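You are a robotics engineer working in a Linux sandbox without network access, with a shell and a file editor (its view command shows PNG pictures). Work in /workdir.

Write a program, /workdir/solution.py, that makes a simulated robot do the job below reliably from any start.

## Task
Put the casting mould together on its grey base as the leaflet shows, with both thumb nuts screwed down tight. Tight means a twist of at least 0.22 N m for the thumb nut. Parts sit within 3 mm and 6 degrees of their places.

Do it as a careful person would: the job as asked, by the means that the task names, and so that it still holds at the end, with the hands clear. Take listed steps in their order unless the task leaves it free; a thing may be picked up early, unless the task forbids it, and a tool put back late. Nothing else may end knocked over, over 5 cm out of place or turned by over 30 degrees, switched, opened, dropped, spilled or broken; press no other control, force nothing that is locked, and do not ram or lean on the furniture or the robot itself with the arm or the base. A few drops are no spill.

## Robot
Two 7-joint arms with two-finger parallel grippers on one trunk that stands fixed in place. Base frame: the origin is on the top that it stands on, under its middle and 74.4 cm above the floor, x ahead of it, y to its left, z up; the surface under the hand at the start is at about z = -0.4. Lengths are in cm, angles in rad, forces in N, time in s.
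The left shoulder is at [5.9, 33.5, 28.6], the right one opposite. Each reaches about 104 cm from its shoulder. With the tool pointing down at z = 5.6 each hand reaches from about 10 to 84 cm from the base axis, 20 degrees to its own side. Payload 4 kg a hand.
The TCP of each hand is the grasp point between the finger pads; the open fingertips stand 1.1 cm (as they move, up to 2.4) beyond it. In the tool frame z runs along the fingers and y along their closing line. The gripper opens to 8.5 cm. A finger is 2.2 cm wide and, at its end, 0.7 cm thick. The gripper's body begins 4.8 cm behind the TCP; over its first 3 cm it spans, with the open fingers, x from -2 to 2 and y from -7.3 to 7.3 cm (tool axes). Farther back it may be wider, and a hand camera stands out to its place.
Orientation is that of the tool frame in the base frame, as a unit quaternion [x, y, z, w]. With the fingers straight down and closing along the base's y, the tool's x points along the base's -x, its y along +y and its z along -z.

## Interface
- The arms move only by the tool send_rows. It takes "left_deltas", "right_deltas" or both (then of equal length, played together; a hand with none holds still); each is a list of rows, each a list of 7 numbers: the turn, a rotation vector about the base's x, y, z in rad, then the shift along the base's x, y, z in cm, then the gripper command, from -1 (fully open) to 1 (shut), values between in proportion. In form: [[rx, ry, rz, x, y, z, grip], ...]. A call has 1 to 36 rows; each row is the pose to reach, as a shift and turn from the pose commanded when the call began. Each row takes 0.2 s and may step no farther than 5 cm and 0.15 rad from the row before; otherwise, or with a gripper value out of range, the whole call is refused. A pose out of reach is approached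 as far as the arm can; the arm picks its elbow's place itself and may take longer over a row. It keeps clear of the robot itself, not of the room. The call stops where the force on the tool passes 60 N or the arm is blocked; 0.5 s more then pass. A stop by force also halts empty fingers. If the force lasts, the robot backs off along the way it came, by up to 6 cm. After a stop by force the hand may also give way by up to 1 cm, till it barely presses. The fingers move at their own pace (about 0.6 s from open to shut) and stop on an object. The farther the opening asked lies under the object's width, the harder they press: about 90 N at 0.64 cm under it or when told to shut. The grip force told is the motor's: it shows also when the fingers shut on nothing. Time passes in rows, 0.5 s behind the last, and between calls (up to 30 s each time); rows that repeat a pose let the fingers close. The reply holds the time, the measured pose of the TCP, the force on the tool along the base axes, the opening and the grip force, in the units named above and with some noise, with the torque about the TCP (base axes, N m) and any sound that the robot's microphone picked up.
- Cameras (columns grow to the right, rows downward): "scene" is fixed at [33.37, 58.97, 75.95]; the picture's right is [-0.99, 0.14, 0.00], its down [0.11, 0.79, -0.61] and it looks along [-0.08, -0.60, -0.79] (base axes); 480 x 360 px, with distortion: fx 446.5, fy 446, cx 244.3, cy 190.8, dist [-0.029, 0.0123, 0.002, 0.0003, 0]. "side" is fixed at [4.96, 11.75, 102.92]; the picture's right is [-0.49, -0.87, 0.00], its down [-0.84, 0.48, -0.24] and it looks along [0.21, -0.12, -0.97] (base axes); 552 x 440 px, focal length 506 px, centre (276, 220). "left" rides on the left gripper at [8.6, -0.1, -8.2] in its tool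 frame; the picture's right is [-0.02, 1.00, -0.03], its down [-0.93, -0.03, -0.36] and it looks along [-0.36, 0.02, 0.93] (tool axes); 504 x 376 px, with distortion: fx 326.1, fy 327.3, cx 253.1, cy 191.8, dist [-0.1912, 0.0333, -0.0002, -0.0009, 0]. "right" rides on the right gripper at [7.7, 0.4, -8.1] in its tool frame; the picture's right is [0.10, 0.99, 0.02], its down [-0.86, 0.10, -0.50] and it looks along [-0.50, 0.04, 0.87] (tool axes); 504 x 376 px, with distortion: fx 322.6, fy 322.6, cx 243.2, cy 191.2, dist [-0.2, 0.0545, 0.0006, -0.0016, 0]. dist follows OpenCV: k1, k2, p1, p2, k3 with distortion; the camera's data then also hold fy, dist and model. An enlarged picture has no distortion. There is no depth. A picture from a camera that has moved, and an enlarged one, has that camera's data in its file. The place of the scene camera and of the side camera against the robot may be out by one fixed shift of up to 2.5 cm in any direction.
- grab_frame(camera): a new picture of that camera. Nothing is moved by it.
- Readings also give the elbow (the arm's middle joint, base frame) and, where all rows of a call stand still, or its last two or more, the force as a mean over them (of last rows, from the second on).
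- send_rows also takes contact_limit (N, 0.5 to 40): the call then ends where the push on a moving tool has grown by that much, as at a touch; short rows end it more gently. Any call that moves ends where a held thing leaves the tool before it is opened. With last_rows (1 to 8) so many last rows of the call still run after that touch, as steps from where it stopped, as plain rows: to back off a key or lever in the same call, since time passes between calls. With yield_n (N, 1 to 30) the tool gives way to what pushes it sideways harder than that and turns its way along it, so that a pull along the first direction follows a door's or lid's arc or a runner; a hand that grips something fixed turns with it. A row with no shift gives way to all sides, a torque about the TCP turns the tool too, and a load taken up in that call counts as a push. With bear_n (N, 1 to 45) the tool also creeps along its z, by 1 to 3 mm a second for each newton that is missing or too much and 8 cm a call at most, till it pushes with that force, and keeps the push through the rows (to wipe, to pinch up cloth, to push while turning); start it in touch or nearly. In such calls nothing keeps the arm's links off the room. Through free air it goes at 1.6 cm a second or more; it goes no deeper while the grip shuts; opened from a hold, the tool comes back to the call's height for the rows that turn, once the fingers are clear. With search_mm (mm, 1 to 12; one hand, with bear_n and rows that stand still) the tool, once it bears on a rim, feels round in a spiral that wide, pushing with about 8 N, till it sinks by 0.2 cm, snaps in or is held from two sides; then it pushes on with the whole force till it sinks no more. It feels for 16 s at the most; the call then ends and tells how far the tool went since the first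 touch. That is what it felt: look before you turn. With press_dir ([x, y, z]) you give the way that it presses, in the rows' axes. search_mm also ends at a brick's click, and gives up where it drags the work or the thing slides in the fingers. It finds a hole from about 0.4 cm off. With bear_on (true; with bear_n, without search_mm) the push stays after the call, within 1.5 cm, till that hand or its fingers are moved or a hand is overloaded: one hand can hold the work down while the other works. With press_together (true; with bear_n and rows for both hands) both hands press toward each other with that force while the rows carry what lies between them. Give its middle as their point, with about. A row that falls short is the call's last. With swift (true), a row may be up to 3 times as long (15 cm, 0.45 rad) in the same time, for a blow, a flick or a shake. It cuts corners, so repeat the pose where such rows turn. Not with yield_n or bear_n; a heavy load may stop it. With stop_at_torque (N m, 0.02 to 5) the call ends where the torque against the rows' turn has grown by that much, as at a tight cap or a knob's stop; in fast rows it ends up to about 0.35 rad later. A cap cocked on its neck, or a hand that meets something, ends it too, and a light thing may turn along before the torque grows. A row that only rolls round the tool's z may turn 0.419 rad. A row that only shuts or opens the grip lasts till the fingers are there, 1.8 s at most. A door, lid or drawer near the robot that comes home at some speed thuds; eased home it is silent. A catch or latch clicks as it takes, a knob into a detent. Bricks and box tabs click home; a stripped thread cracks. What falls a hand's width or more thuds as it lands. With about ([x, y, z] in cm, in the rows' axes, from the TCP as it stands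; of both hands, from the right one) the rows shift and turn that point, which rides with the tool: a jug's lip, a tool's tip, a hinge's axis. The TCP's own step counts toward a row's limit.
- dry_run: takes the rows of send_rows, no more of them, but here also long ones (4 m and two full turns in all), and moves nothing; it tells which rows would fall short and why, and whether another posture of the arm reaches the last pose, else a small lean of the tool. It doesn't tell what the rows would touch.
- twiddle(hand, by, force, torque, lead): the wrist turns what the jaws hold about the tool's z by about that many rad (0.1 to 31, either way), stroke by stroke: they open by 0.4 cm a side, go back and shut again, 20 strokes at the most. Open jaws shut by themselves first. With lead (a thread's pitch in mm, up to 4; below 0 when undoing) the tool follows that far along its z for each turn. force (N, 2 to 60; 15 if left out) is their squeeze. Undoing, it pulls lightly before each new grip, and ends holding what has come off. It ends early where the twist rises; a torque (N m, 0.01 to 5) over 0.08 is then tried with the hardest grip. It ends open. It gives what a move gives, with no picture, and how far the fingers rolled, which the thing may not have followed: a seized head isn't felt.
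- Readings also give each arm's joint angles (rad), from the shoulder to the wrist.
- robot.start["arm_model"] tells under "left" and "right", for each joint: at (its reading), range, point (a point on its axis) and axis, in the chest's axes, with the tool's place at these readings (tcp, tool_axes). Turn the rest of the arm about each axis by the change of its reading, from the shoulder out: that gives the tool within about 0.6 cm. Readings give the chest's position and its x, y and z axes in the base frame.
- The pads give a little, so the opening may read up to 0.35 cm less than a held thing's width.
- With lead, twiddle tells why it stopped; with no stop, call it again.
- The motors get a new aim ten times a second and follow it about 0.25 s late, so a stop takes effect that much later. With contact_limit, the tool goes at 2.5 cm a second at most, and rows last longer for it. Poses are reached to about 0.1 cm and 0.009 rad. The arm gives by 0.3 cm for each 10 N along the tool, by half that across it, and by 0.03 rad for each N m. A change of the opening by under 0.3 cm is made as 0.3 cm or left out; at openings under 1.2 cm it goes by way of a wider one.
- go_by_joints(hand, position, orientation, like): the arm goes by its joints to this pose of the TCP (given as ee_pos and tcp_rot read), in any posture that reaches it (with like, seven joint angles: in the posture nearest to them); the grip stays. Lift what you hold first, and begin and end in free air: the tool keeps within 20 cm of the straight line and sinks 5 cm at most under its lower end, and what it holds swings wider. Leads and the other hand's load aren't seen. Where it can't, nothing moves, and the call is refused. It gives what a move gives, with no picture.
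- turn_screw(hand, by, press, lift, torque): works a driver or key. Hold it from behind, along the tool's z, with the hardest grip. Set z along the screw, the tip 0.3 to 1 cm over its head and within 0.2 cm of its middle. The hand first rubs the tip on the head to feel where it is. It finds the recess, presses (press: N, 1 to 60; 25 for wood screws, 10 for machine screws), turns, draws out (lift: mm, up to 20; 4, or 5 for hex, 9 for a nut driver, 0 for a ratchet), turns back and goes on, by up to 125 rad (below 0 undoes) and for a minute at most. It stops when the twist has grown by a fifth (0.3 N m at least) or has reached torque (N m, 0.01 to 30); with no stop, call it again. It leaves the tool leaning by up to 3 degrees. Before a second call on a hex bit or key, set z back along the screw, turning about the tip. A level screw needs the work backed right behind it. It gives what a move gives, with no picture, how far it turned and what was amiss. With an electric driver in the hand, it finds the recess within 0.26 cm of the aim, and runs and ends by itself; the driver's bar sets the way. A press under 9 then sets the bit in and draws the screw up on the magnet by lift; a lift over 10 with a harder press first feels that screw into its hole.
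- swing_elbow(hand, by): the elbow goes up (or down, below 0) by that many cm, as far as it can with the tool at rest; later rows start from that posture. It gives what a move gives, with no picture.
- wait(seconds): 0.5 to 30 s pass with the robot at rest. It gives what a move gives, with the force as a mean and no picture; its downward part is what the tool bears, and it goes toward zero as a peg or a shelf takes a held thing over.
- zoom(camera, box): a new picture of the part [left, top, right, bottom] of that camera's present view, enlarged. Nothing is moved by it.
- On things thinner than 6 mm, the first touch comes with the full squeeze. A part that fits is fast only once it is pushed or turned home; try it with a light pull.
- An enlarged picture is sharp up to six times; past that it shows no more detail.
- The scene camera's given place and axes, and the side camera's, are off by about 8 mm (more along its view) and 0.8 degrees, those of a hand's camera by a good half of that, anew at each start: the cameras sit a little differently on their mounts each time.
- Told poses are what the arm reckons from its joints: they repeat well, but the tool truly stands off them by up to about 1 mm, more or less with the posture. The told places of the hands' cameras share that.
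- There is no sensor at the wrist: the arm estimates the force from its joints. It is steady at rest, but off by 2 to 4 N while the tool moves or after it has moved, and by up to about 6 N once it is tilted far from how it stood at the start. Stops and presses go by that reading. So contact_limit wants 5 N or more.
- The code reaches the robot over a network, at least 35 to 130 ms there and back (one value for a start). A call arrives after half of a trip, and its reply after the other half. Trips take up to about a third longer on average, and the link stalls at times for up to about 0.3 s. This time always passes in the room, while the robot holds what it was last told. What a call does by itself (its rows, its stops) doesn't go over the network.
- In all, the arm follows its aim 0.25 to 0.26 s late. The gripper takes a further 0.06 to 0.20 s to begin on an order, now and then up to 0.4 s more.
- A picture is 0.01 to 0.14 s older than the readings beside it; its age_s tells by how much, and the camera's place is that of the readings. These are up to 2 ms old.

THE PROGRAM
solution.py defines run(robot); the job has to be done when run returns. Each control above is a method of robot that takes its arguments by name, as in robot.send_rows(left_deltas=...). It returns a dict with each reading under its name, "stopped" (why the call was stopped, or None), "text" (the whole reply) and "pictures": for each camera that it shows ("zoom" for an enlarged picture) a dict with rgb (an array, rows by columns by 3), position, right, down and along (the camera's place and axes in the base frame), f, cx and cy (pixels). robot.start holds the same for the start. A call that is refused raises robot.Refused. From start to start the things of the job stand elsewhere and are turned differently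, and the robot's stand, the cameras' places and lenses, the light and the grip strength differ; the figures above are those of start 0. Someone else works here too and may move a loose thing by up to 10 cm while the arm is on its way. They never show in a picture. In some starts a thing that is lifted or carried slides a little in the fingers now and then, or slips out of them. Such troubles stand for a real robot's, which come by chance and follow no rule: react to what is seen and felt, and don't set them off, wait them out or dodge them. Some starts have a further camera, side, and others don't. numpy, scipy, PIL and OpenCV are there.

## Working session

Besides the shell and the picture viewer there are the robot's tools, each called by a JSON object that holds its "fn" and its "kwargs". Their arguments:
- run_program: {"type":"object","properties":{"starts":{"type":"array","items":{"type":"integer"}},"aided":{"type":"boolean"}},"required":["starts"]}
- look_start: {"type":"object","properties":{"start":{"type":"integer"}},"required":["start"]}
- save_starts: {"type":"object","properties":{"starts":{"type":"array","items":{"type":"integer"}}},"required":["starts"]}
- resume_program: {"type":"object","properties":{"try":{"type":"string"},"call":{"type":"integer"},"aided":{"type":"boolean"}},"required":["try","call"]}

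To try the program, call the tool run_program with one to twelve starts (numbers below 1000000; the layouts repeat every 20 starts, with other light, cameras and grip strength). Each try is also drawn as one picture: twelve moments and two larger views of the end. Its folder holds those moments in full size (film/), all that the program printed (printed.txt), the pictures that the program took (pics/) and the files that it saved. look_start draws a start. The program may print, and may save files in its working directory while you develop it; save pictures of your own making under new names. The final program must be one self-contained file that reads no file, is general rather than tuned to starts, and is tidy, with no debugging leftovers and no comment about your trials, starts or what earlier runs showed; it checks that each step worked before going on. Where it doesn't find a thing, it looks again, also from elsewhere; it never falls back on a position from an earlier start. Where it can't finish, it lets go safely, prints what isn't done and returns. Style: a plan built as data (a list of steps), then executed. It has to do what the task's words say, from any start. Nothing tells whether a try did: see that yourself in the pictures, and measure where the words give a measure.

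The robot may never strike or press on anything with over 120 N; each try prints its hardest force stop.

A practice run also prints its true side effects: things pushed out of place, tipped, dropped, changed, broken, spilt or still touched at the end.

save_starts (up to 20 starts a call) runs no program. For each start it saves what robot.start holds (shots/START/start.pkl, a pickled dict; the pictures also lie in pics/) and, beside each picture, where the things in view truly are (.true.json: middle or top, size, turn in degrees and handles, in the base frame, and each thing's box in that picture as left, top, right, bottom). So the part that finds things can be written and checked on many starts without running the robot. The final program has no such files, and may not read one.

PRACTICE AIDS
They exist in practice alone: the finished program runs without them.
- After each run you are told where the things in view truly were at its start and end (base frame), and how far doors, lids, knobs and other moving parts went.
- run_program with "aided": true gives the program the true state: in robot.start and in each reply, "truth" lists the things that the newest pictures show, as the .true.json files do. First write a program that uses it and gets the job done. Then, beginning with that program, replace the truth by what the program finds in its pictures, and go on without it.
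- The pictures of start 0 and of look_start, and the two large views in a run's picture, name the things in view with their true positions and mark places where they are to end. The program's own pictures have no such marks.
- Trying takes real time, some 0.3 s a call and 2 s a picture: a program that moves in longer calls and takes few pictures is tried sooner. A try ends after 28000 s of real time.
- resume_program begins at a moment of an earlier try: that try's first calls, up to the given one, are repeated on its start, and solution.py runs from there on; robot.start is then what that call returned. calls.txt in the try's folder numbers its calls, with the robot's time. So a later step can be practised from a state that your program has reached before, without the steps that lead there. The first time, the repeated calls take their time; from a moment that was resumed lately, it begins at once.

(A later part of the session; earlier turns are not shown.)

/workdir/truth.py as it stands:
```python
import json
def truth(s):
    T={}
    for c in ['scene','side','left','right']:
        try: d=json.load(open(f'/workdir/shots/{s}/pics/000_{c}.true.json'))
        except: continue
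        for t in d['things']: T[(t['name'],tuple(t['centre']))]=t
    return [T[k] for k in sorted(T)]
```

```bash
cd /workdir && cat src/e_find.py src/f_scene.py
```

```text
# ---------------------------------------------------------------- calibration

def calibrate(sightings, scale):
    """The base's pose, the kit's scale and each camera's correction.

    A sighting is (hand, told camera pose, base pose in that camera for the given scale).
    """
    def unpack(x):
        return (shift(x[:3]) @ turn(x[3] * Z), x[4],
                {name: moved(np.eye(4), x[5 + 6 * i:11 + 6 * i]) for i, name in enumerate(HANDS)})

    def misses(x):
        base, size, corrections = unpack(x)
        errors = [x[5:] / np.repeat([0.6, 0.01, 0.6, 0.01, 0.04], 3)]
        for name, told, seen in sightings:
            arm_error = shift(BOTH[HANDS.index(name)] * x[17:])
            errors.append(difference(base, arm_error @ told @ corrections[name] @ scaled(seen, size / scale))
                          / (0.035, 0.035, 0.02, 0.003, 0.003, 0.0015))
        return np.concatenate(errors)

    first = sightings[0][1] @ sightings[0][2]
    guess = np.r_[first[:3, 3], yaw_of(first), scale, np.zeros(15)]
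    return unpack(least_squares(misses, guess, loss="soft_l1", x_scale="jac").x)


# ---------------------------------------------------------------- finding things

WORKSPACE = np.array([(-18.0, -58.0), (64.0, 66.0)])
LEAFLET = 43.0


class TopView:
    """Pictures taken from one place, laid onto a level plane."""

    def __init__(self, pictures, height, cell, area):
        self.origin, self.cell = area[0], cell
        xs, ys = (np.arange(low, high, cell, dtype=np.float32) for low, high in np.transpose(area))
        self.points = np.dstack([*np.meshgrid(xs, ys), np.full((len(ys), len(xs)), height)])
        self.rgb = np.zeros(self.points.shape, np.float32)
        self.seen = np.zeros(self.points.shape[:2], bool)
        for picture in pictures:
            pixels = picture.project(self.points)
            inside = picture.contains(pixels, 1)
            softness = 0.35 * cell * picture.focal[0] / (picture.eye[2] - height)
            self.rgb[inside] = lookup(cv2.GaussianBlur(picture.rgb, (0, 0), softness), pixels)[inside]
            self.seen |= inside
        inner = cv2.erode(self.seen.astype(np.uint8), np.ones((3, 3)))
        self.field = cv2.GaussianBlur(edge_field(self.rgb, 4.0) * inner[..., None], (0, 0), 0.8)

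    def matches(self, shape, poses, level, colour=None):
        """(score, pose) of the places where the shape's edges at that level show, best first."""
        half = int(shape.reach / self.cell) + 2
        span = np.arange(-half, half + 1) * self.cell
        grid = np.dstack([*np.meshgrid(span, span), np.full((len(span),) * 2, level - 0.05)])
        tinted = None if colour is None else colour.mask(self.rgb).astype(np.float32)
        best, which = np.zeros(self.seen.shape, np.float32), np.zeros(self.seen.shape, int)
        for index, pose in enumerate(poses):
            points, tangents, _ = shape.contour(pose, 1e4 * Z)
            on_top = np.abs(points[:, 2] - level) < 0.2
            cells = np.round(points[on_top, :2] / self.cell).astype(int) + half
            stencil = np.zeros((len(span), len(span), 2), np.float32)
            np.add.at(stencil, (cells[:, 1], cells[:, 0]), -doubled(tangents[on_top]) / len(cells))
            score = sum(cv2.filter2D(self.field[..., i], -1, stencil[..., i], borderType=0) for i in (0, 1))
            if colour is not None:
                face = np.min([b.gap(grid.reshape(-1, 3)) for b in shape.solids(pose)], 0) < 0
                face = (face / max(face.sum(), 1)).reshape(grid.shape[:2]).astype(np.float32)
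                score *= np.minimum(1.5 * cv2.filter2D(tinted, -1, face, borderType=0), 1)
            which[score > best] = index
            best = np.maximum(best, score)
        apart = np.ones((2 * int(1.5 / self.cell) + 1,) * 2)
        peaks = np.argwhere((best == cv2.dilate(best, apart)) & (best > 0.22))
        found = [(best[row, col], shift(*self.points[row, col, :2], 0) @ poses[which[row, col]])
                 for row, col in peaks]
        return sorted(found, key=lambda match: -match[0])


def area_around(point, reach):
    return np.clip([point[:2] - reach, point[:2] + reach], *WORKSPACE)


def spun(pose, turns, step):
    """The pose at all yaws that look different."""
    count = int(np.ceil(2 * PI / turns / step)) if turns else 1
    return [turn(2 * PI / max(turns, 1) * i / count * Z) @ pose for i in range(count)]


def spot_base(stops, height):
    """The base's rough pose and scale, from groups of pictures with a place each."""
    found = []
    for pictures in stops:
        view = TopView(pictures, height, 0.25, area_around(pictures[0].eye, 36))
        for scale in np.arange(1.0, 1.5, 0.05):
            shape = Shape(*base_model(), scale)
            found += [(*match, scale, shape, pictures)
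                      for match in view.matches(shape, spun(shift(height * Z), 2, 0.08), height)[:1]]
    fits = [(fit(shape, pose, pictures, (0.6, 0.6, 1.2, 0, 0, 0.06)), scale)
            for _, pose, scale, shape, pictures in sorted(found, key=lambda match: -match[0])[:3]]
    return max(fits, key=lambda pair: pair[0].support, default=(Fit(None, 0, 0), 1))


def grey_of(base, scale, picture):
    """The colour that the base's grey top has in a picture."""
    points = apply(base, np.c_[circle(6.1 * scale), np.zeros(48)])
    return np.median(lookup(picture.rgb, picture.project(points[picture.shows(points)])[None])[0], 0)


def spot_mat(stops, table):
    """The mat's frame (on its far edge), its extent along that edge, and the leaflet's place."""
    views = [TopView(pictures, table, 0.5, WORKSPACE) for pictures in stops]
    points = views[0].points
    clear = [view.seen & ~np.any([f.hides(points.reshape(-1, 3), pictures[0].eye, 0.3)
                                  for f in pictures[0].fingers], 0).reshape(view.seen.shape)
             for view, pictures in zip(views, stops)]
    votes = sum(MAT.mask(view.rgb) & seen for view, seen in zip(views, clear))
    mask = cv2.morphologyEx((votes > 0.4 * sum(clear)).astype(np.uint8), cv2.MORPH_OPEN, np.ones((3, 3)))
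    _, labels = cv2.connectedComponents(mask)
    mat = points[labels == 1 + np.bincount(labels.ravel(), minlength=2)[1:].argmax()]
    if len(mat) < 4000:
        raise Setback("the mat was not found")
    hull = cv2.convexHull(mat[:, :2].astype(np.float32))[:, 0]
    frames = [turn(yaw * Z) for yaw in np.arange(-0.5, 0.5, 0.005)]
    frame = min(frames, key=lambda f: np.ptp(hull @ f[:2, :2], axis=0).prod())
    (_, right), (far, left) = np.percentile(apply(inverse(frame), mat)[:, :2], (0.2, 99.8), axis=0)
    frame = frame @ shift(far, 0, table)

    x, y, _ = np.concatenate([apply(inverse(frame), points[seen]) for seen in clear]).T
    red, _, blue = np.concatenate([view.rgb[seen] for view, seen in zip(views, clear)]).T
    paleness, beyond = blue / (red + 1), (x > 0.7) & (x < 13) & (y > right) & (y < left)
    paper = np.sign(paleness - np.mean(np.percentile(paleness[beyond], (25, 85)))) * beyond
    middle, foot = max(itertools.product(np.arange(right, left), np.arange(1, 9, 0.5)),
                       key=lambda place: paper[(abs(y - place[0]) < LEAFLET / 2) & (x > place[1])].sum())
    return frame, (right, left), (foot, middle)


# ---------------------------------------------------------------- the scene

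@dataclass(eq=False)
class Part:
    """A thing on the table. Once it is fitted, `seat` is its pose in the base's frame."""
    kind: Kind
    shape: Shape
    pose: np.ndarray
    seat: np.ndarray = None

    def solids(self):
        return self.shape.solids(self.pose)

    def points(self):
        return apply(self.pose, self.shape.points)


class Scene:
    """What is known of the robot's surroundings."""

    def __init__(self, hands):
        self.stand = [column(0, 0, 5.5, (-2, 5.5)), column(0, 0, 4.3, (5, 10)),
                      box((-10, 6.5), (-3.3, 3.3), (8.5, 12.5)),
                      column(0, 0, 2.3, (0, 100)).at(shift(-1, 0, 11) @ turn(-0.3 * Y))]
        for x, y, _ in (hand.chain.points[0] for hand in hands):
            self.stand += [column(x, y, 4.8, (-2, 20)), column(x, y, 6.3, (20, 33.5)),
                           box((x - 5.4, x + 5.4), (y - 5.4, y + 5.4), (-2, 0.5)),
                           box((x - 7, x), (y - 2.8, y + 2.8), (-2, 11))]
        self.table, self.scale, self.base = 0.0, 1.25, None
        self.shapes, self.parts, self.slots = {}, [], []
        self.furnish(turn(0.2 * Z) @ shift(46, 0, 0), (-36, 45), (3, 15))

    def furnish(self, mat, edges, leaflet):
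        """Places the walls, the leaflet and the neighbour's things, which all go by the mat."""
        (right, left), (foot, middle) = edges, leaflet
        self.mat, self.edges = mat, edges
        sheet = box((0, 14), (-LEAFLET / 2 - 2, LEAFLET / 2 + 2), (0, 31))
        self.room = [solid.at(mat) for solid in (
            box((-120, 60), (right - 40, right - 3.2), (-80, 150)), box((23, 60), (-90, 120), (-80, 150)),
            box((-17, 6), (left + 1.5, left + 60), (0, 11.5)), box((-42, -17), (left + 1.5, left + 60), (0, 6)),
            sheet.at(shift(foot - 0.5, middle, 0) @ turn(0.42 * Y)))]

    def floor(self, height=0.0):
        return box((-60, 120), (-120, 120), (self.table - 30, self.table + height))

    def rack(self):
        k = self.scale
        return [box((-5.9 * k, 5.9 * k), (-2.0 * k, 2.0 * k), (0, RACK_TOP * k))
                .at(raised(slot, self.table - slot[2, 3])) for slot in self.slots]

    def things(self, without=()):
        return [solid for part in [self.base, *self.parts] if part and part not in without
                for solid in part.solids()]

    def solids(self, without=()):
        return self.stand + self.room + self.rack() + self.things(without)

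    def loose(self, kind):
        return [part for part in self.parts if part.kind is kind and part.seat is None]

    def built(self):
        return [self.base] + [part for part in self.parts if part.seat is not None]

    def mould(self):
        """The base and all that is fitted to it, as one shape."""
        placed = [(part.shape, inverse(self.base.pose) @ part.pose) for part in self.built()]
        return Shape(np.vstack([shape.edges(pose) for shape, pose in placed]),
                     [solid for shape, pose in placed for solid in shape.solids(pose)])

    def move_mould(self, pose):
        motion = pose @ inverse(self.base.pose)
        for part in self.built():
            part.pose = motion @ part.pose

    def spots(self, part):
        """Free places where a part can be put down upright for a new grip, the handiest first."""
        if part.kind.plate:
            free = [slot for slot in self.slots if all(distance(slot, other.pose) > 2 for other in self.parts)]
            return sorted(free, key=lambda slot: -slot[0, 3])[:3]
        solids, radius = self.solids(), np.linalg.norm(part.shape.half[:2])
        places = [np.array([x, y, self.table + part.shape.half[2]]) for x in range(12, 42, 3) for y in range(-30, 30, 3)]
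        room = [(clearance(np.array([[*place, radius]]), solids, 6.0), place) for place in places]
        room.sort(key=lambda pair: 0.15 * np.linalg.norm(pair[1][:2] - (30, -4)) - pair[0])
        return [shift(place) @ turn(yaw * Z) for gap, place in room[:3] if gap > 0.5 for yaw in (0, PI / 4)]

    def guides(self, shape, seat):
        """The fitted parts whose grooves or notches a plate runs in."""
        balls = skin(shape.solids(seat), 0.5)
        return [part for part in self.built()[1:] if clearance(balls, part.shape.solids(part.seat)) < 0.15]


# ---------------------------------------------------------------- planning moves

CARRY_HEIGHT = 11.5
TILTS = np.radians([0, 15, -15, 30, -30, 45, -45, 58, -58])
Stance = namedtuple("Stance", "cost pose joints")
Access = namedtuple("Access", "cost hover place")
Grasp = namedtuple("Grasp", "cost hand part grip width pick put")
NO_STANCE = Stance(np.inf, None, None)


def cheapest(options, default=None):
    return min((option for option in options if option and option.cost < np.inf),
               key=lambda option: option.cost, default=default)


def crowding(gap, least, ample):
    """The cost of passing things at this gap."""
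    return np.inf if gap < least else 2 * max(ample - gap, 0) / (ample - least)


def twins(kind):
    """The turns that leave a part looking the same."""
    count = kind.turns or 16
    return [turn(2 * PI * i / count * Z) for i in range(count)]


def grip_for(pinch, tilt, shape, scale):
    """The tool's pose in the part's frame, for a pinch with the tool leant about the closing line."""
    overlap = 0.85 - 0.6 * abs(np.sin(tilt))
    tip = shift(pinch.pose[:3, 3] * (scale - 1)) @ pinch.pose @ turn(tilt * Y) @ shift(overlap * Z)
    lowest = tip[2, 3] - 1.1 * abs(np.sin(tilt))
    return raised(tip, max(0.2 - shape.half[2] - lowest, 0)) @ shift(-fingertip(pinch.width * scale) * Z)


class Pilot:
    """Finds ways for the arms that keep clear of things, and moves them there."""

    def __init__(self, hands, scene):
        self.hands, self.scene = hands, scene
        self.random = np.random.default_rng(0)

    def other(self, hand):
        return self.hands[hand is self.hands[0]]

    def rest(self, hand):
        """The joint angles in which an arm is out of the other one's way."""
        heading = 1.0 if hand.name == "left" else yaw_of(self.scene.mat) + 0.2
        return np.array([hand.chain.axes[0, 2] * heading, -0.1, 0, 1.6, 0, 1.55, np.clip(hand.joints[6], -2.8, 2.8)])

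    def arm(self, hand, joints):
        """Solids round an arm, with a margin."""
        joints = np.atleast_2d(joints)
        tool = np.array([(0, 0, -1, 4), (0, 4, -6, 3.5), (0, -4, -6, 3.5), (*hand.mount[:3, 3], 3.5)])
        balls = np.vstack([hand.chain.balls(joints), carried(hand.chain.tools(joints), tool)])
        return [column(x, y, r + 1.5, (z - r - 1, z + r + 1)) for x, y, z, r in balls]

    def obstacles(self, hand, without=()):
        """What a hand has to keep clear of while the other arm is at rest."""
        return self.scene.solids(without) + self.arm(self.other(hand), self.rest(self.other(hand)))

    def stance(self, hand, start, end, solids):
        """The best posture at `start` from which the tool can go straight to `end`."""
        (first, cost), (last, more) = hand.chain.postures(start), hand.chain.postures(end)
        costs = np.maximum(cost, more) + np.where(np.abs(first - last).max(1) < 1.0, 0, np.inf)
        best = NO_STANCE
        for i in np.argsort(costs):
            if costs[i] < best.cost:
                gap = clearance(hand.chain.balls(np.array([first[i], last[i]])), solids)
                best = cheapest([best, Stance(costs[i] + crowding(gap, 0.5, 3), start, first[i])], NO_STANCE)
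        return best

    def viewpoint(self, hand, poses, solids=None):
        """The stance, among tool poses, that is safe and soonest reached."""
        solids = (solids or self.obstacles(hand)) + [self.scene.floor(8)]
        balls = hand.balls(WIDEST, 2.0)
        stances = [self.stance(hand, pose, pose, solids) for pose in poses
                   if clearance(carried([pose], balls), solids) > 2]
        return cheapest(s._replace(cost=s.cost + 0.5 * np.abs(s.joints - hand.joints).max())
                        for s in stances if s.cost < np.inf)

    def watch(self, hand, place):
        """Brings the other hand's camera to where it sees this hand's part over a place, from the side."""
        watcher, part = self.other(hand), hand.load
        target = place[:3, 3] + 2 * Z
        down = self.stance(hand, place @ hand.hold, hand.pose, [])
        arm = self.arm(hand, [hand.joints] + [down.joints] * (down.joints is not None))
        own = unit((place @ hand.hold @ hand.mount)[:3, 3] - target)

        def flaw(eye):
            ray = unit(eye - target)
            line = np.c_[np.linspace(target + 13 * ray, eye, 10), np.zeros(10)]
            return (crowding(clearance(line, arm + self.scene.stand + self.scene.room), -1, 3)
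                    + 6 * max(ray @ own - 0.6, 0) + 6 * part.kind.plate * max(0.5 - abs(ray @ place[:3, 1]), 0))

        camera = watcher.pose @ watcher.mount
        if unit(apply(inverse(camera), target))[2] > 0.95 and flaw(camera[:3, 3]) < 0.5:
            return
        eyes = [target + reach * apply(turn(heading * Z) @ turn(-slope * Y), X)
                for reach, slope in ((34, 0.6), (42, 0.8)) for heading in np.arange(16) * PI / 8]
        best = NO_STANCE
        for cost, eye in sorted(((2 * flaw(eye) + 0.02 * eye[2], eye) for eye in eyes), key=lambda pair: pair[0]):
            if cost + 0.6 < best.cost:
                stance = self.viewpoint(watcher, watcher.facing(eye, target), self.scene.solids() + arm)
                if stance and clearance(self.sweep(watcher, [watcher.joints, stance.joints]), arm) > 2:
                    astray = abs(stance.joints[0] - self.rest(watcher)[0])
                    best = cheapest([best, stance._replace(cost=stance.cost + cost + 0.5 * astray)])
        if best.cost < np.inf:
            self.detour(watcher, best)

    def access(self, hand, shape, place, grip, fingers, rise, solids):
        """How the hand gets at a part in a place: from a hover, with the last `rise` straight down."""
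        tool = place @ grip
        if tool[2, 2] > -0.45:
            return None
        out = Z - tool[:3, 2]
        climb = self.scene.table + CARRY_HEIGHT - apply(place, shape.points)[:, 2].min() - rise
        path = [raised(tool, rise * t) for t in (0, 0.5, 1)]
        path += [shift(out / out[2] * max(climb, 1) * t) @ path[-1] for t in (0.3, 0.65, 1)]
        hover = self.stance(hand, path[-1], tool, solids)
        if hover.cost == np.inf or clearance(carried([tool], fingers), [self.scene.floor()]) < 0.1:
            return None
        cost = (hover.cost + 1.5 * np.arccos(min(-tool[2, 2], 1))
                + crowding(clearance(carried(path, fingers), solids, 1.0), 0.15, 1.0)
                + crowding(clearance(carried(path[3:], skin(shape.solids(inverse(grip)), 1.0)), solids, 0.6), 0, 0.6))
        return Access(cost, hover, place)

    def grasp(self, parts, places, rise, tilts=TILTS):
        """The best way to take one of the parts to one of the places, or None."""
        kind, shape, best = parts[0].kind, parts[0].shape, None
        for tilt, hand, pinch in itertools.product(tilts, self.hands, kind.pinches):
            if best and best.cost < 3 * abs(tilt) + 0.6:
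                continue
            grip, width = grip_for(pinch, tilt, shape, self.scene.scale), pinch.width * self.scene.scale
            fingers = hand.balls(width + 1.2, 0.7)
            for part in parts:
                solids = self.obstacles(hand, [part])

                def ways(poses, height):
                    found = [self.access(hand, shape, pose @ twin, grip, fingers, height, solids)
                             for pose in poses for twin in twins(kind)]
                    return [way for way in found if way and way.cost < (best.cost if best else np.inf)]

                picks = ways([part.pose], 3.0)
                for pick, put in itertools.product(picks, picks and ways(places, rise)):
                    travel = np.abs(np.diff([hand.joints, pick.hover.joints, put.hover.joints], axis=0)).max(1)
                    cost = pick.cost + put.cost + travel @ (0.1, 0.2)
                    best = cheapest([best, Grasp(cost, hand, part, grip, width, pick, put)])
        return best

    def go(self, hand, stance):
        """Takes an arm to a stance; the other one first makes room, if it has to."""
        other = self.other(hand)
        lower = [shift(0, 0, -6), shift(0, 0, -12)]
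        balls = np.vstack([self.sweep(hand, [hand.joints, stance.joints]),
                           carried(lower, self.sweep(hand, [stance.joints] * 2))])
        if clearance(balls, self.arm(other, other.joints)) < 2.5:
            self.park(other)
        self.detour(hand, stance)

    def park(self, hand):
        joints = self.rest(hand)
        pose = hand.chain.tools(joints[None])[0]
        if distance(pose, hand.pose) > 3:
            self.detour(hand, Stance(0, pose, joints))

    def sweep(self, hand, stations):
        """Balls that cover an arm and its load on the way through some postures."""
        joints = np.vstack([np.linspace(a, b, int(np.abs((b - a) * (3, 3, 3, 3, 2, 2, 1)).max() / 0.2) + 2)
                            for a, b in zip(stations, stations[1:])])
        balls = hand.balls(hand.opening, 2.0)
        if hand.load:
            balls = np.vstack([balls, skin(hand.load.shape.solids(inverse(hand.hold)), 1.5)])
        return np.vstack([hand.chain.balls(joints), carried(hand.chain.tools(joints), balls)])

    def detour(self, hand, stance):
        """Swings the arm to a stance, by way of other postures where the direct way isn't free."""
        other, start, end = self.other(hand), hand.joints, stance.joints
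        solids = self.scene.solids([hand.load]) + self.arm(other, other.joints) + [self.scene.floor(7)]
        needed = min(clearance(self.sweep(hand, [joints] * 2), solids, 2.4) for joints in (start, end)) - 0.4
        for attempt in range(150):
            swerve = self.random.normal(0, 0.1 + 0.003 * attempt, 7)
            shares = [(0.5,), (0.25,), (0.75,), (0.1, 0.9)][attempt % 4] if attempt else ()
            stations = [np.clip(start + share * (end - start) + swerve, *(hand.chain.limits * 0.95).T)
                        for share in shares]
            if clearance(self.sweep(hand, [start, *stations, end]), solids) >= needed:
                for joints in stations:
                    hand.swing(hand.chain.tools(joints[None])[0], joints)
                hand.swing(stance.pose, end)
                return
        raise Setback(f"the {hand.name} arm found no free way")
```

```bash
cd /workdir && cat src/g_job.py dev/tail_log.py dev/lg.sh build.sh
```

```text
# ---------------------------------------------------------------- looking

# Where the cameras stand and what they look at, to cover the table.
LOOKOUTS = [("right", (32, -14, 40), (30, -24)), ("right", (22, -8, 38), (10, -14)),
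            ("right", (32, 5, 40), (34, 5)), ("left", (30, 34, 40), (30, 32)),
            ("left", (22, 10, 38), (10, 14))]
MORE_LOOKOUTS = [("right", (28, -28, 36), (24, -38)), ("right", (38, -20, 36), (44, -24)),
                 ("left", (36, 22, 36), (42, 24)), ("left", (22, 48, 36), (8, 46))]
# The last joint's angle, the tool's lean and its height over the base, for calibration.
CALIBRATION_VIEWS = [(2.4, 0, 20), (2.4, 0, 12), (1.2, 0.5, 12), (0, 0, 12), (0, -0.45, 14), (-1.6, 0.2, 12)]


class Eyes:
    """Finds things with the hand cameras and keeps the scene up to date."""

    def __init__(self, hands, scene, pilot):
        self.hands, self.scene, self.pilot = hands, scene, pilot

    def overview(self, name, eye, target):
        """Four enlarged pictures from about that place; none if the arm can't get there."""
        hand = self.hands[HANDS.index(name)]
        stance = self.pilot.viewpoint(hand, hand.facing(eye, (*target, 0)))
        if not stance:
            return []
        self.pilot.go(hand, stance)
        return [hand.picture(low, low + 0.52) for low in 0.48 * np.array([(0, 0), (1, 0), (0, 1), (1, 1)])]

    def survey(self):
        """Finds the base and the mat, calibrates the cameras, and notes where the parts lie."""
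        scene = self.scene
        stops = [pictures for lookout in LOOKOUTS if (pictures := self.overview(*lookout))]
        found, scale = spot_base(stops[-3:], 1.8)
        if found.support < 0.5:
            raise Setback("the base was not found")
        scene.base, scene.scale = Part(None, Shape(*base_model(), scale), found.pose), scale
        scene.furnish(*spot_mat(stops, scene.table - 0.5))
        self.calibrate()
        for picture in itertools.chain(*stops):
            picture.hand.correct(picture)
        scene.furnish(*spot_mat(stops, scene.table))
        scene.shapes = {kind: Shape(*kind.model(), scene.scale) for kind in KINDS}
        for kind in KINDS:
            self.spot(kind, stops)

    def calibrate(self):
        scene, sightings = self.scene, []
        for hand in self.hands[::-1]:
            greys = []
            for view in CALIBRATION_VIEWS[::1 if hand.joints[6] > 0.4 else -1]:
                stance = self.calibration_stance(hand, *view)
                if not stance:
                    continue
                self.pilot.go(hand, stance)
                picture = hand.picture_of(scene.base.pose[None, :3, 3], 9)
                found = fit(scene.base.shape, scene.base.pose, [picture], (1.2, 1.2, 1.8, 0.02, 0.02, 0.06))
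                found = closely(scene.base.shape, found.pose, [picture], (1, 1, 1, 0.1, 0.1, 0.1))
                if found.support > 0.75:
                    sightings.append((hand.name, picture.told, inverse(picture.pose) @ found.pose))
                    greys.append(grey_of(found.pose, scene.scale, picture))
            if len(greys) < 3:
                raise Setback(f"the {hand.name} camera saw too little of the base")
            hand.balance = hand.balance * 90 / np.median(greys, 0)
        pose, scene.scale, corrections = calibrate(sightings, scene.scale)
        scene.base = Part(None, Shape(*base_model(), scene.scale), pose)
        scene.table = pose[2, 3] - BASE_THICKNESS * scene.scale
        for hand in self.hands:
            hand.correction = corrections[hand.name]

    def calibration_stance(self, hand, roll, tilt, height):
        middle = self.scene.base.pose[:3, 3]
        sideways = np.cross(Z, unit((middle - hand.chain.points[0]) * (1, 1, 0)))
        for lean in (0, 0.3, 0.6):
            poses = [shift(middle + height * Z) @ turn(lean * sideways) @ turn(yaw * Z) @ DOWN @ turn(tilt * Y)
                     for yaw in np.arange(16) * PI / 8]
            stances = [self.pilot.viewpoint(hand, [pose]) for pose in poses]
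            stance = cheapest(s._replace(cost=abs(s.joints[6] - roll)) for s in stances if s)
            if stance and stance.cost < 0.7:
                return stance
        return None

    def spot(self, kind, stops):
        """Adds the missing parts of a kind to the scene, as far as the pictures show them."""
        scene, shape = self.scene, self.scene.shapes[kind]
        height = scene.table + shape.half[2] + kind.plate * RACK_FLOOR * scene.scale
        level, radius = height + shape.half[2], np.linalg.norm(shape.half[:2])
        cell = np.clip(radius / 30, 0.12, 0.3)
        hidden = [scene.floor(RACK_TOP * scene.scale)] if kind.plate else []
        found = []
        for pictures in stops:
            view = TopView(pictures, level, cell, area_around(pictures[0].eye, 38))
            matches = view.matches(shape, spun(shift(height * Z), kind.turns, 2 * cell / radius), level, kind.colour)
            for score, pose in [match for match in matches if self.vacant(kind, match[1])][:6]:
                result = fit(shape, pose, pictures, (0.25, 0.25, 0.1, 0, 0, 0.3 / radius),
                             hidden + scene.things() + scene.stand)
                if result.support > 0.78 and result.share > 0.4:
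                    found.append((score + result.support, result.pose))
        for _, pose in sorted(found, key=lambda pair: -pair[0]):
            if sum(part.kind is kind for part in scene.parts) < needed(kind) and self.vacant(kind, pose):
                scene.parts.append(Part(kind, shape, pose))
                if kind.plate:
                    scene.slots.append(pose)

    def vacant(self, kind, pose):
        """Whether a part can be here: not in another thing, nor among the neighbour's round caps."""
        if kind.turns == 0 and (inverse(self.scene.mat) @ pose)[1, 3] > self.scene.edges[1]:
            return False
        return clearance(np.array([[*pose[:3, 3], 0.7]]), self.scene.things() + self.scene.stand) > 0

    def refit(self, part, pictures, slack, pivot=None):
        return fit(part.shape, part.pose, pictures, slack, self.scene.solids([part]), pivot)

    def check_loose(self, hand, part, slack):
        """Looks whether a part still lies where it lay, and notes its exact place."""
        picture = hand.picture_of(part.points(), 1 + slack)
        found = self.refit(part, [picture], (slack, slack, 0.02, 0, 0, 0.1 * bool(part.kind.turns)))
        if found.support < 0.6:
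            self.scene.parts.remove(part)
            raise Setback(f"a {part.kind.name} is not where it was")
        part.pose = found.pose

    def mould_pictures(self, hand, part, slack):
        """Pictures of a part at the mould from both hands, made to agree on where the mould is."""
        scene, mould, pictures = self.scene, self.scene.mould(), []
        foot = shift(*part.pose[:2, 3], scene.base.pose[2, 3] + 1)
        points = np.vstack([part.points(), apply(foot, np.r_[np.eye(3), -np.eye(3)] * (4, 4, 1))])
        for viewer in (hand, self.pilot.other(hand)):
            picture = viewer.picture_of(points, 2.5)
            picture.fingers += [b.at(hand.pose) for b in finger_boxes(hand.opening) if viewer is not hand]
            found = fit(mould, scene.base.pose, [picture], (slack, slack, 0.15, 0.002, 0.002, 0.05 * slack),
                        scene.solids(scene.built()), foot)
            if viewer is hand:
                if found.support < 0.45:
                    raise Setback("the mould is not where it was")
                scene.move_mould(found.pose)
            if found.support > 0.45:
                picture.reseat(scene.base.pose @ inverse(found.pose))
                pictures.append(picture)
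        return pictures

    def check_held(self, hand, pictures, slack):
        """Measures how the part lies in the fingers."""
        part = hand.load
        slip = (slack, 0.15, slack, 0.02, 0.3 * slack, 0.01 * bool(part.kind.turns))
        found = self.refit(part, pictures, slip, hand.pose @ shift(0, 0, 1.5))
        if found.support < 0.5:
            raise Setback(f"the {part.kind.name} does not show in the fingers")
        hand.hold, part.pose = inverse(found.pose) @ hand.pose, found.pose

    def sight_spot(self, hand, spot, slack):
        """Measures the held part over a free spot; gives that spot."""
        self.check_held(hand, [viewer.picture_of(hand.load.points(), 2) for viewer in self.hands], slack)
        return spot

    def sight_seat(self, hand, seat, slack):
        """Measures the held part against the mould; gives the pose at which it will go in."""
        part, scene = hand.load, self.scene
        pictures = self.mould_pictures(hand, part, slack)
        self.check_held(hand, pictures, slack)
        guides = scene.guides(part.shape, seat) if part.kind.plate else []
        for guide in guides:
            found = self.refit(guide, pictures, (0.06, 0.06, 0.01, 0, 0, 0.06 / guide.shape.half[0]))
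            if found.support > 0.6 and found.share > 0.3:
                guide.pose = found.pose
        place = scene.base.pose @ seat
        if not guides:
            return place
        arms = np.array([difference(place, guide.pose)[:3] for guide in guides]) * (1, 1, 0)
        plays = np.array([difference(scene.base.pose @ guide.seat, guide.pose)[:3] for guide in guides]) * (1, 1, 0)
        return moved(place, np.r_[plays.mean(0), np.cross(arms, plays).sum(0) / (arms ** 2).sum()])

    def check_seated(self, hand, part, seat):
        """Looks whether a part that was let go sits in its seat."""
        pictures = self.mould_pictures(hand, part, 0.25)
        part.pose = place = self.scene.base.pose @ seat
        found = self.refit(part, pictures, (0.2, 0.2, 0.3, 0.03, 0.03, 0.05 * bool(part.kind.turns)))
        if found.support < 0.5 or distance(found.pose, place) > 0.25 or angle(found.pose, place) > 0.09:
            raise Setback(f"the {part.kind.name} does not sit in its place")
        play = difference(place, found.pose) * (1, 1, 0, 0, 0, 1)
        part.pose, part.seat = moved(place, play), seat


# ---------------------------------------------------------------- the work

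# Where a part is tried in turn, round the place at which it should go in.
PROBES = [(0, 0), (0, 0), (0.06, 0), (-0.06, 0), (0, 0.06), (0, -0.06), *circle(0.12, count=8)]


class Worker:
    """Carries out the steps of the plan."""

    def __init__(self, robot):
        readings = dict(robot.start)
        self.hands = [Hand(robot, name, readings) for name in HANDS]
        self.scene = Scene(self.hands)
        self.pilot = Pilot(self.hands, self.scene)
        self.eyes = Eyes(self.hands, self.scene, self.pilot)

    def look_over(self, step):
        self.eyes.survey()

    def open_seats(self, step):
        seats = [shift(np.multiply(seat[:3], self.scene.scale)) @ turn(seat[3] * Z) for seat in step.seats]
        taken = [part.seat for part in self.scene.parts if part.kind is step.kind and part.seat is not None]
        return [seat for seat in seats if all(distance(seat, other) > 1 for other in taken)]

    def fill_seats(self, step):
        scene, kind = self.scene, step.kind
        while seats := self.open_seats(step):
            for lookout in MORE_LOOKOUTS + LOOKOUTS:
                if not scene.loose(kind) and (pictures := self.eyes.overview(*lookout)):
                    self.eyes.spot(kind, [pictures])
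            if not scene.loose(kind):
                raise Setback(f"no {kind.name} was found")
            places = [scene.base.pose @ seat for seat in seats]
            grasp = self.pilot.grasp(scene.loose(kind), places, kind.entry * scene.scale + 1.5,
                                     TILTS[:1] if kind is NUT else TILTS)
            if grasp:
                seat = inverse(scene.base.pose) @ grasp.put.place
                self.pick(grasp)
                self.insert(grasp, seat)
            else:
                self.shift_part(scene.loose(kind))

    def shift_part(self, parts):
        """Moves one of the parts to where it can be gripped better."""
        grasp = self.pilot.grasp(parts, self.scene.spots(parts[0]), 3.0)
        if not grasp:
            raise Setback(f"no {parts[0].kind.name} can be reached")
        self.pick(grasp)
        entry = grasp.part.kind.plate * (RACK_TOP - RACK_FLOOR)
        self.lower(grasp, entry, lambda slack: self.eyes.sight_spot(grasp.hand, grasp.put.place, slack))
        self.release(grasp.hand)
        grasp.part.pose = grasp.put.place
        self.withdraw(grasp)

    def pick(self, grasp):
        hand, part = grasp.hand, grasp.part
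        part.pose = grasp.pick.place
        self.pilot.go(hand, grasp.pick.hover)
        self.eyes.check_loose(hand, part, 0.6)
        hand.grip(grasp.width + 1.2)
        hand.move(raised(part.pose @ grasp.grip, 3), 1.8)
        self.eyes.check_loose(hand, part, 0.3)
        hand.sink(part.pose @ grasp.grip, 0.3)
        hand.grip(max(grasp.width - 0.5, 0))
        hand.load, hand.hold = part, grasp.grip
        hand.move(raised(hand.pose, 3), 0.8)
        hand.move(grasp.pick.hover.pose, 2)
        if abs(hand.opening - grasp.width + 0.1) > 0.3:
            hand.load = None
            raise Setback(f"the {part.kind.name} is not in the fingers")

    def lower(self, grasp, entry, sight):
        """Lowers the held part into the place that sight() gives, and feels round where it catches."""
        hand, part = grasp.hand, grasp.part
        self.pilot.go(hand, grasp.put.hover)
        self.pilot.watch(hand, grasp.put.place)
        height, misses = entry * self.scene.scale, 0
        hand.move(raised(sight(0.7), height + 1.2) @ hand.hold, 1.0)
        while misses < len(PROBES):
            place = sight(0.3) @ shift(*PROBES[misses], 0)
            hand.move(raised(place, height + 0.6) @ hand.hold, 0.3)
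            hand.sink(raised(place, -0.3) @ hand.hold, 0.16)
            reached = part.pose[2, 3] - place[2, 3]
            if reached < 0.15 or (part.kind is NUT and entry):
                return
            misses, height = 0 if reached < height - 0.3 else misses + 1, reached
            hand.move(raised(hand.pose, 1.0), 0.5)
        raise Setback(f"the {part.kind.name} does not go in")

    def release(self, hand):
        hand.load = None
        hand.grip(hand.opening + 1.0)
        hand.move(raised(hand.pose, 3), 1)

    def withdraw(self, grasp):
        grasp.hand.move(grasp.put.hover.pose)
        grasp.hand.grip(WIDEST)

    def insert(self, grasp, seat):
        hand, part = grasp.hand, grasp.part
        self.lower(grasp, part.kind.entry, lambda slack: self.eyes.sight_seat(hand, seat, slack))
        if part.kind is NUT:
            for _ in range(4):
                self.eyes.refit(part, self.eyes.mould_pictures(hand, part, 0.3), (0.2, 0.2, 0.5, 0.05, 0.05, 0))
                reply = hand.call("twiddle", hand=hand.name, by=20, force=15, torque=0.3, lead=1.0)
                hand.aim = hand.pose
        self.release(hand)
        self.eyes.check_seated(hand, part, seat)
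        self.withdraw(grasp)


# ---------------------------------------------------------------- the plan
# A seat is (x, y, z, yaw) in the base's frame, in the kit's proportions.

Step = namedtuple("Step", "what action kind seats", defaults=(None, ()))
PLAN = [
    Step("look over the table", Worker.look_over),
    Step("set the square cores on their pegs", Worker.fill_seats, SQUARE_CORE,
         [(i * CORE_AT, -i * CORE_AT, 0.88, 0) for i in BOTH]),
    Step("set the round cores on their pegs", Worker.fill_seats, ROUND_CORE,
         [(i * CORE_AT, i * CORE_AT, 0.88, 0) for i in BOTH]),
    Step("stand the posts in their sockets", Worker.fill_seats, POST,
         [(i * POST_AT, j * POST_AT, 1.5, 0) for i in BOTH for j in BOTH]),
    Step("slide the walls into the posts", Worker.fill_seats, WALL,
         [(0, i * POST_AT, 2, 0) for i in BOTH] + [(i * POST_AT, 0, 2, PI / 2) for i in BOTH]),
    Step("hang the blue divider in the walls", Worker.fill_seats, BLUE_DIVIDER, [(0, 0, 2, 0)]),
    Step("cross it with the yellow divider", Worker.fill_seats, YELLOW_DIVIDER, [(0, 0, 2, PI / 2)]),
    Step("lay the collar over the studs", Worker.fill_seats, COLLAR, [(0, 0, WALL_TOP + 0.4, 0)]),
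    Step("screw the thumb nuts down tight", Worker.fill_seats, NUT,
         [(i * STUD_X, 0, COLLAR_TOP + NUT_HALF, 0) for i in BOTH]),
]


def needed(kind):
    return sum(len(step.seats) for step in PLAN if step.kind is kind)


def run(robot):
    worker = Worker(robot)
    for step in PLAN:
        for _ in range(3):
            try:
                step.action(worker, step)
                break
            except Setback as setback:
                print(setback)
                if any(hand.load for hand in worker.hands):
                    return
        else:
            return


# ======== DEV ONLY
import pickle, traceback, sys, os, time
np.set_printoptions(suppress=True, linewidth=200, precision=3)
_S = dict(n=0, t=0.0, k=0, W=None, keep=[])
def log(*a): open('log.txt', 'a').write('%d %.0f ' % (_S['n'], _S['t']) + ' '.join(map(str, a)) + '\n')
def f2(v, d=2): return ','.join(('%.' + str(d) + 'f') % x for x in np.ravel(v))
_call = Hand.call
def _logged(self, control, **a):
    _S['n'] += 1
    try: r = _call(self, control, **a)
    except Exception as e:
        log('REFUSED', control, e); raise
    _S['t'] = r.get('t', _S['t'])
    if control == 'zoom': _S['z'] = _S.get('z', -1) + 1; return r
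    o = {k: v for k, v in a.items() if k not in ('hand', 'position', 'orientation', 'like') and 'deltas' not in k}
    rows = a.get(self.name + '_deltas')
    extra = [l for l in r['text'].split('\n') if not l.startswith(('left_', 'right_', 't:', 'chest')) and l.strip()]
    log(' ', self.name[0].upper(), control[:5], ('%dx %s' % (len(rows), f2(rows[-1][3:6]))) if rows else '', o or '', '->', f2(self.pose[:3, 3]),
        'F', f2(self.read('contact_force'), 0), 'w %.2f g %.0f' % (self.opening, self.read('grasp_force')),
        ('q ' + f2(self.joints) + ' dq %.2f' % np.abs(self.joints - a['like']).max()) if 'like' in a else '', 'T ' + f2(self.read('ft_torque')) if o else '', ' | '.join(extra)[:420])
    return r
Hand.call = _logged
def _overlay(shape, pose, p, others, text):
    t = Trace(shape, pose, p, others, pose); im = np.ascontiguousarray(p.raw.copy())
    for u, w in zip(t.pixels, t.weights): cv2.circle(im, tuple((u * 16).astype(int)), 14, (255, 0, 0) if w == 1 else (0, 255, 0), -1, cv2.LINE_AA, 4)
    cv2.putText(im, text, (4, 18), 0, .6, (255, 255, 0), 2)
    _S['k'] += 1; cv2.imwrite('o%04d_%03d.jpg' % (_S['n'], _S['k']), im[..., ::-1], [1, 85])
_pinit = Picture.__init__
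def _pinit2(self, *a, **k): _pinit(self, *a, **k); self.z = _S.get('z', -1)
Picture.__init__ = _pinit2
_winit = Worker.__init__
def _winit2(self, *a): _winit(self, *a); _S['W'] = self
Worker.__init__ = _winit2
_fit = fit
def fit(shape, pose, pictures, slack, others=(), pivot=None):
    f = _fit(shape, pose, pictures, slack, others, pivot); fr = sys._getframe(1)
    if fr.f_code.co_name == 'refit': fr = fr.f_back
    fn = fr.f_code.co_name
    if fn in ('spot', 'spot_base', '<listcomp>', 'calibrate', 'candidates'): return f
    sc = _S['W'].scene; name = next((k.name for k, s in sc.shapes.items() if s is shape), 'M').split()[-1]
    d = difference(pose, f.pose); R = pivot[:3, :3] if fn == 'check_held' and pivot is not None else np.eye(3) if name == 'M' else pose[:3, :3]
    log('fit', fn.replace('mould_pictures', pictures[0].hand.name[0]), name, '%.2f/%.2f' % (f.support, f.share), 'd', f2(d[:3] @ R * 100, 0), f2(d[3:] @ R * 1000, 0))
    for p in pictures: _overlay(shape, f.pose, p, others, '%d %s %.2f' % (_S['n'], name, f.support))
    _S['keep'].append(dict(n=_S['n'], name=next((k.name for k, s in sc.shapes.items() if s is shape), 'M'), fn=fn, prior=pose, pose=f.pose, slack=slack, pivot=pivot, others=[tuple(b) for b in others], scale=sc.scale, support=f.support,
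        pics=[dict(z=p.z, cam=p.pose, told=p.told, focal=p.focal, centre=p.centre, fingers=[tuple(b) for b in p.fingers], balance=p.hand.balance, tool=p.hand.tool_in(p)) for p in pictures]))
    return f
_sink = Hand.sink
def _sink2(self, goal, *a, **k):
    r = _sink(self, goal, *a, **k); log('SINK', f2(difference(goal, self.pose)[:3] * 100, 0), 'stop' if r['stopped'] else '', 'F', f2(self.read('contact_force'), 0)); return r
Hand.sink = _sink2
_grasp = Pilot.grasp
def _grasp2(self, *a, **k):
    t = time.process_time(); g = _grasp(self, *a, **k)
    log('GRASP', a[0][0].kind.name, 'none' if not g else '%s cost %.2f (%.2f %.2f) tilt %.0f from %s to %s' % (g.hand.name, g.cost, g.pick.cost, g.put.cost, np.degrees(np.arcsin(g.grip[2, 0])), f2(g.pick.place[:3, 3], 1), f2(g.put.place[:3, 3], 1)), 'cpu %.1f' % (time.process_time() - t))
    return g
Pilot.grasp = _grasp2
_spot = Eyes.spot
def _spot2(self, kind, stops, *a, **k):
    t = time.process_time(); r = _spot(self, kind, stops, *a, **k)
    log('SPOT', kind.name, [f2(p.pose[:3, 3], 1) for p in self.scene.loose(kind)], 'k %.4f table %.2f cpu %.1f' % (self.scene.scale, self.scene.table, time.process_time() - t)); return r
Eyes.spot = _spot2
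_furnish = Scene.furnish
def _furnish2(self, *a): _furnish(self, *a); _S['mat'] = a
Scene.furnish = _furnish2
_survey = Eyes.survey
def _survey2(self):
    _survey(self); pickle.dump(dict(mat=_S['mat'], nuts=[p.pose[:2, 3] for p in self.scene.loose(NUT)]), open('layout.pkl', 'wb'))
Eyes.survey = _survey2
_sinit = Setback.__init__
def _sinit2(self, *a): _sinit(self, *a); log('SETBACK', *a)
Setback.__init__ = _sinit2
_run = run
def run(robot):
    try: _run(robot)
    except Exception: log(traceback.format_exc()); print('EXC', traceback.format_exc()[-120:])
    pickle.dump(_S['keep'], open('fits.pkl', 'wb')); log('END cpu %.0f' % time.process_time())
#!/bin/bash
# lg.sh run from to [pattern]
awk -v a=$2 -v b=$3 '$1>=a && $1<=b' /workdir/runs/$1/log.txt | sed -E "s/(right|left) joints allow[^]]*\]( \| )?//; s/'contact_limit': /cl/; s/check_//; s/d\(tool\)/d/; s/send_ //; s/  +/ /g; s/stops so far: [0-9]+( \| )?//; s/; the commanded pose is now the measured one//" | grep -E "${4:-.}" | cut -c1-${5:-200}
#!/bin/bash
cd /workdir; cat src/*.py "$@" > solution.py
```

```bash
cd /workdir && cat dev/mock.py dev/env.py ed.py mont.py; ls runs
```

```text
"""Smoke test: runs the built solution.py on a kinematic stand-in with stubbed vision."""
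import os,sys,pickle,time,shutil
os.environ['OMP_NUM_THREADS']=os.environ['OPENBLAS_NUM_THREADS']='1'
sys.path.insert(0,'/workdir'); from truth import truth
import numpy as np
from scipy.spatial.transform import Rotation as Ro
def main(s):
    d=f'/tmp/mock{s}'; shutil.rmtree(d,ignore_errors=True); os.makedirs(d); os.chdir(d)
    G={'__name__':'sol'}; sys.modules['sol']=type(sys)('sol'); exec(compile(open('/workdir/solution.py').read(),'solution.py','exec'),G); g=type('g',(),G)
    class Robot:
        class Refused(Exception): pass
        def __init__(o):
            o.start=pickle.load(open(f'/workdir/shots/{s}/start.pkl','rb')); o.r={k:v for k,v in o.start.items() if k.startswith(('left','right'))}; o.t=0
            o.H={h:G['Hand'](o,h,o.r) for h in G['HANDS']}
        def put(o,h,P,like):
            q,c=o.H[h].chain.postures(P); i=np.abs(q-like).max(1).argmin()
            o.r.update({h+'_ee_pos':P[:3,3].copy(),h+'_tcp_rot':Ro.from_matrix(P[:3,:3]).as_quat(),h+'_joint angles':like if np.abs(q[i]-like).max()<.03 else q[i]})
        def rep(o,stopped=None,text=''): return dict(o.r,stopped=stopped,text=text,t=o.t)
        def go_by_joints(o,hand,position,orientation,like):
            o.t+=max(2,np.abs(o.H[hand].joints-like).max()/.6); o.put(hand,G['shift'](position)@G['turn'](Ro.from_quat(orientation).as_rotvec()),np.array(like)); return o.rep()
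        def send_rows(o,left_deltas=None,right_deltas=None,**k):
            h='left' if left_deltas else 'right'; R=np.array(left_deltas or right_deltas); D=np.diff(np.r_[np.zeros((1,7)),R],axis=0); o.t+=.6+.2*len(R)
            assert len(R)<=36 and np.linalg.norm(D[:,3:6],axis=1).max()<=5 and np.linalg.norm(D[:,:3],axis=1).max()<=.42,R
            P=G['moved'](o.H[h].pose,np.r_[R[-1,3:6],R[-1,:3]]); w=(1-R[-1,6])/2*8.5; old=o.r[h+'_width']; stop=None
            hand=[x for x in W[0].hands if x.name==h][0]
            if 'contact_limit' in k and hand.load and R[-1,5]<0: P[2,3]+=.3; stop='touch'
            if 'stop_at_torque' in k: stop='torque'
            if not hand.load or w>old: o.r[h+'_width']=max(w,WID[0]) if w<old and old<8 else w
            o.put(h,P,o.H[h].joints); return o.rep(stop)
        def zoom(o,camera,box):
            C=o.H[camera].pose@o.H[camera].told_mount
            return dict(pictures=dict(zoom=dict(rgb=np.zeros((376,504,3),np.uint8),position=C[:3,3],right=C[:3,0],down=C[:3,1],along=C[:3,2],f=330,cx=252,cy=188)),text='',stopped=None)
        def twiddle(o,**k): return o.rep(text='the twist reached the torque: tight')
        def wait(o,**k): return o.rep()
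    W=[];WID=[0]
    def survey(e):
        sc=e.scene; T=truth(s); b=[t for t in T if t['name']=='mould base'][0]; sh,tu,Z=G['shift'],G['turn'],G['Z']
        k=sc.scale=b['size'][0]/18.52; sc.table=b['foot_top_z'][0]
        sc.base=G['Part'](None,G['Shape'](*G['base_model'](),k),sh(*b['centre'][:2],sc.table+1.8*k)@tu(np.radians(b['yaw'])*Z))
        sc.shapes={K:G['Shape'](*K.model(),k) for K in G['KINDS']}
        f=f'/workdir/dev/layouts/{s%20}.pkl'; L=pickle.load(open(f,'rb')) if os.path.exists(f) else None
        T=T+[dict(name='thumb nut',centre=c,yaw=0) for c in (L['nuts'] if L else [(10,10),(30,-38)])]
        for K in G['KINDS']:
            for t in T:
                if t['name']==K.name:
                    P=sh(*t['centre'][:2],sc.table+sc.shapes[K].half[2]+K.plate*G['RACK_FLOOR']*k)@tu(np.radians(t['yaw'])*Z); sc.parts.append(G['Part'](K,sc.shapes[K],P))
                    if K.plate: sc.slots.append(P)
        if L: sc.furnish(*L['mat'])
        else: sc.furnish(sh(max(p.pose[0,3] for p in sc.parts if p.pose[1,3]>-5)+3,0,sc.table),(min(-41,min(p.pose[1,3] for p in sc.parts)-3),max(p[1,3] for p in sc.slots)+6),(3,15))
        if os.environ.get('TWEAK'): exec(os.environ['TWEAK'],G,dict(sc=sc))
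    G['Eyes'].survey=survey
    wi=G['Worker'].__init__
    def wi2(o,*a): wi(o,*a); W.append(o)
    G['Worker'].__init__=wi2
    pk=G['Worker'].pick
    def pk2(o,gr,*a): WID[0]=gr.width; return pk(o,gr,*a)
    G['Worker'].pick=pk2
    G['roughly']=lambda shape,pose,*a,**k:pose
    G['closely']=lambda shape,pose,*a,**k:G['Fit'](pose,.9,.9)
    G['_overlay']=lambda *a:None
    t=time.time(); r=Robot(); G['run'](r)
    L=open('log.txt').read().split('\n') if os.path.exists('log.txt') else []
    print(s,'robot %.0fs cpu %.0fs'%(r.t,time.time()-t),'seated',len(W[0].scene.built())-1,' '.join((lambda w:'NONE' if 'none' in w else w[w.index('cost')-1][0]+w[w.index('tilt')+1].replace('-0','0')+':'+w[w.index('cost')+1][:3])(l.split()) for l in L if 'GRASP' in l),flush=True)
for s in sys.argv[1:]: main(int(s))
import os
os.environ['OMP_NUM_THREADS']=os.environ['OPENBLAS_NUM_THREADS']='1'
import sys,glob,pickle,time; sys.path.insert(0,'/workdir')
for _f in sorted(glob.glob('/workdir/src/*.py')): exec(compile(open(_f).read(),_f,'exec'))
from truth import truth
from mont import mont
np.set_printoptions(suppress=True,linewidth=160,precision=3)
def overlay(shape,pose,p,others=(),im=None):
    t=Trace(shape,pose,p,others,pose)
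    if im is None: im=cv2.resize(p.rgb.clip(0,255).astype(np.uint8),None,fx=2,fy=2,interpolation=cv2.INTER_CUBIC)
    for u,w in zip(t.pixels,t.weights): cv2.circle(im,tuple(((u*2+.5)*16).astype(int)),24,(255,0,0) if w==1 else (255,255,0),-1,cv2.LINE_AA,4)
    return im
def wire(im,p,b,col=(255,0,0),k=2):
    o=rectangle(b.half[0],b.half[1],b.corner); o=np.r_[o,o[:1]]
    L=[apply(b.pose,np.c_[o,np.full(len(o),z)]) for z in (-b.half[2],b.half[2])]
    segs=[(l[i],l[i+1]) for l in L for i in range(len(o)-1)]+[(L[0][i],L[1][i]) for i in range(0,len(o),1 if not b.corner else 3)]
    for a,c in segs:
        P=np.linspace(a,c,12); P=P[((P-p.eye)@p.pose[:3,2])>2]
        if len(P)>1: cv2.polylines(im,[np.clip(p.project(P)*k+.5*(k-1),-9999,9999).astype(np.int32)],False,col,1,cv2.LINE_AA)
    return im
def load7(s):
    CAL=pickle.load(open('/workdir/dev/cal2.pkl','rb'))
    D=pickle.load(open(f'/workdir/runs/007_start{s}/data.pkl','rb')); B,k,C,W=CAL[s]
    class R: start=pickle.load(open(f'/workdir/shots/{s}/start.pkl','rb'))
    H={h:Hand(R,h,R.start) for h in HANDS}
    def mk(d,h):
        H[h].correction,H[h].balance=C[h],90/W[h]; p=Picture(d,H[h]); H[h].correct(p); p.fingers=[b.at(H[h].tool_in(p)) for b in finger_boxes(8.5)]; return p
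    return B,k,H,[[mk(d,h) for d in L] for h,tag,L in D if tag=='survey'],R.start
from PIL import Image
def pic_of(run,f):
    p=Picture.__new__(Picture); p.raw=np.array(Image.open(sorted(glob.glob(f'/workdir/runs/{run}/pics/*_zoom.png'),key=lambda n:int(n.split('/')[-1].split('_')[0]))[f['z']]).convert('RGB')); p.rgb=(p.raw*f['balance']).astype(np.float32)
    p.pose,p.told,p.focal,p.centre,p.lens,p.size=f['cam'],f['told'],f['focal'],f['centre'],np.zeros(5),np.array(p.raw.shape[1::-1]); p.fingers=[Box(*b) for b in f['fingers']]; return p
def edit(p,*pairs):
    import glob
    p=glob.glob('/workdir/src/'+p+'*')[0] if len(p)==1 else '/workdir/'+p
    s=open(p).read()
    for a,b in pairs:
        if isinstance(a,tuple):
            assert s.count(a[0])==1,(p,a,s.count(a[0]))
            i=s.index(a[0]); j=s.index(a[1],i+1) if a[1] else len(s); s=s[:i]+b+s[j:]
        else:
            assert s.count(a)==1,(p,a,s.count(a)); s=s.replace(a,b)
    open(p,'w').write(s)
import sys
from PIL import Image
def mont(fs,out,n=3,sc=1.0):
    ims=[Image.open(f).convert('RGB') if isinstance(f,str) else Image.fromarray(f) for f in fs]
    ims=[im.resize((int(im.width*sc),int(im.height*sc)),Image.LANCZOS) for im in ims]
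    w=max(i.width for i in ims);h=max(i.height for i in ims)
    M=Image.new('RGB',(w*n,h*((len(ims)+n-1)//n)))
    for i,im in enumerate(ims): M.paste(im,(i%n*w,i//n*h))
    M.save(out)
if __name__=='__main__':
    mont(sys.argv[4:],sys.argv[1],int(sys.argv[2]),float(sys.argv[3]))
002_start0
004_start0
005_start0
005_start4
006_start0
006_start4
007_start0
007_start10
007_start11
007_start15
007_start3
007_start7
008_start0
008_start3
008_start7
009_start0
010_start0
```

```bash
cd /workdir && mkdir -p dev/layouts && ./build.sh dev/tail_log.py && python3 dev/mock.py 0
```

```text
0 robot 512s cpu 16s seated 17 r0:1.1 r-30:5.5 r0:1.0 r0:1.0 r0:0.9 r0:1.0 r-15:2.1 r-30:2.7 r0:1.1 r0:1.1 r0:1.7 r0:1.8 l0:0.7 l0:0.9 l0:2.2 r0:1.7 NONE r-15:1.1 r0:1.7
```

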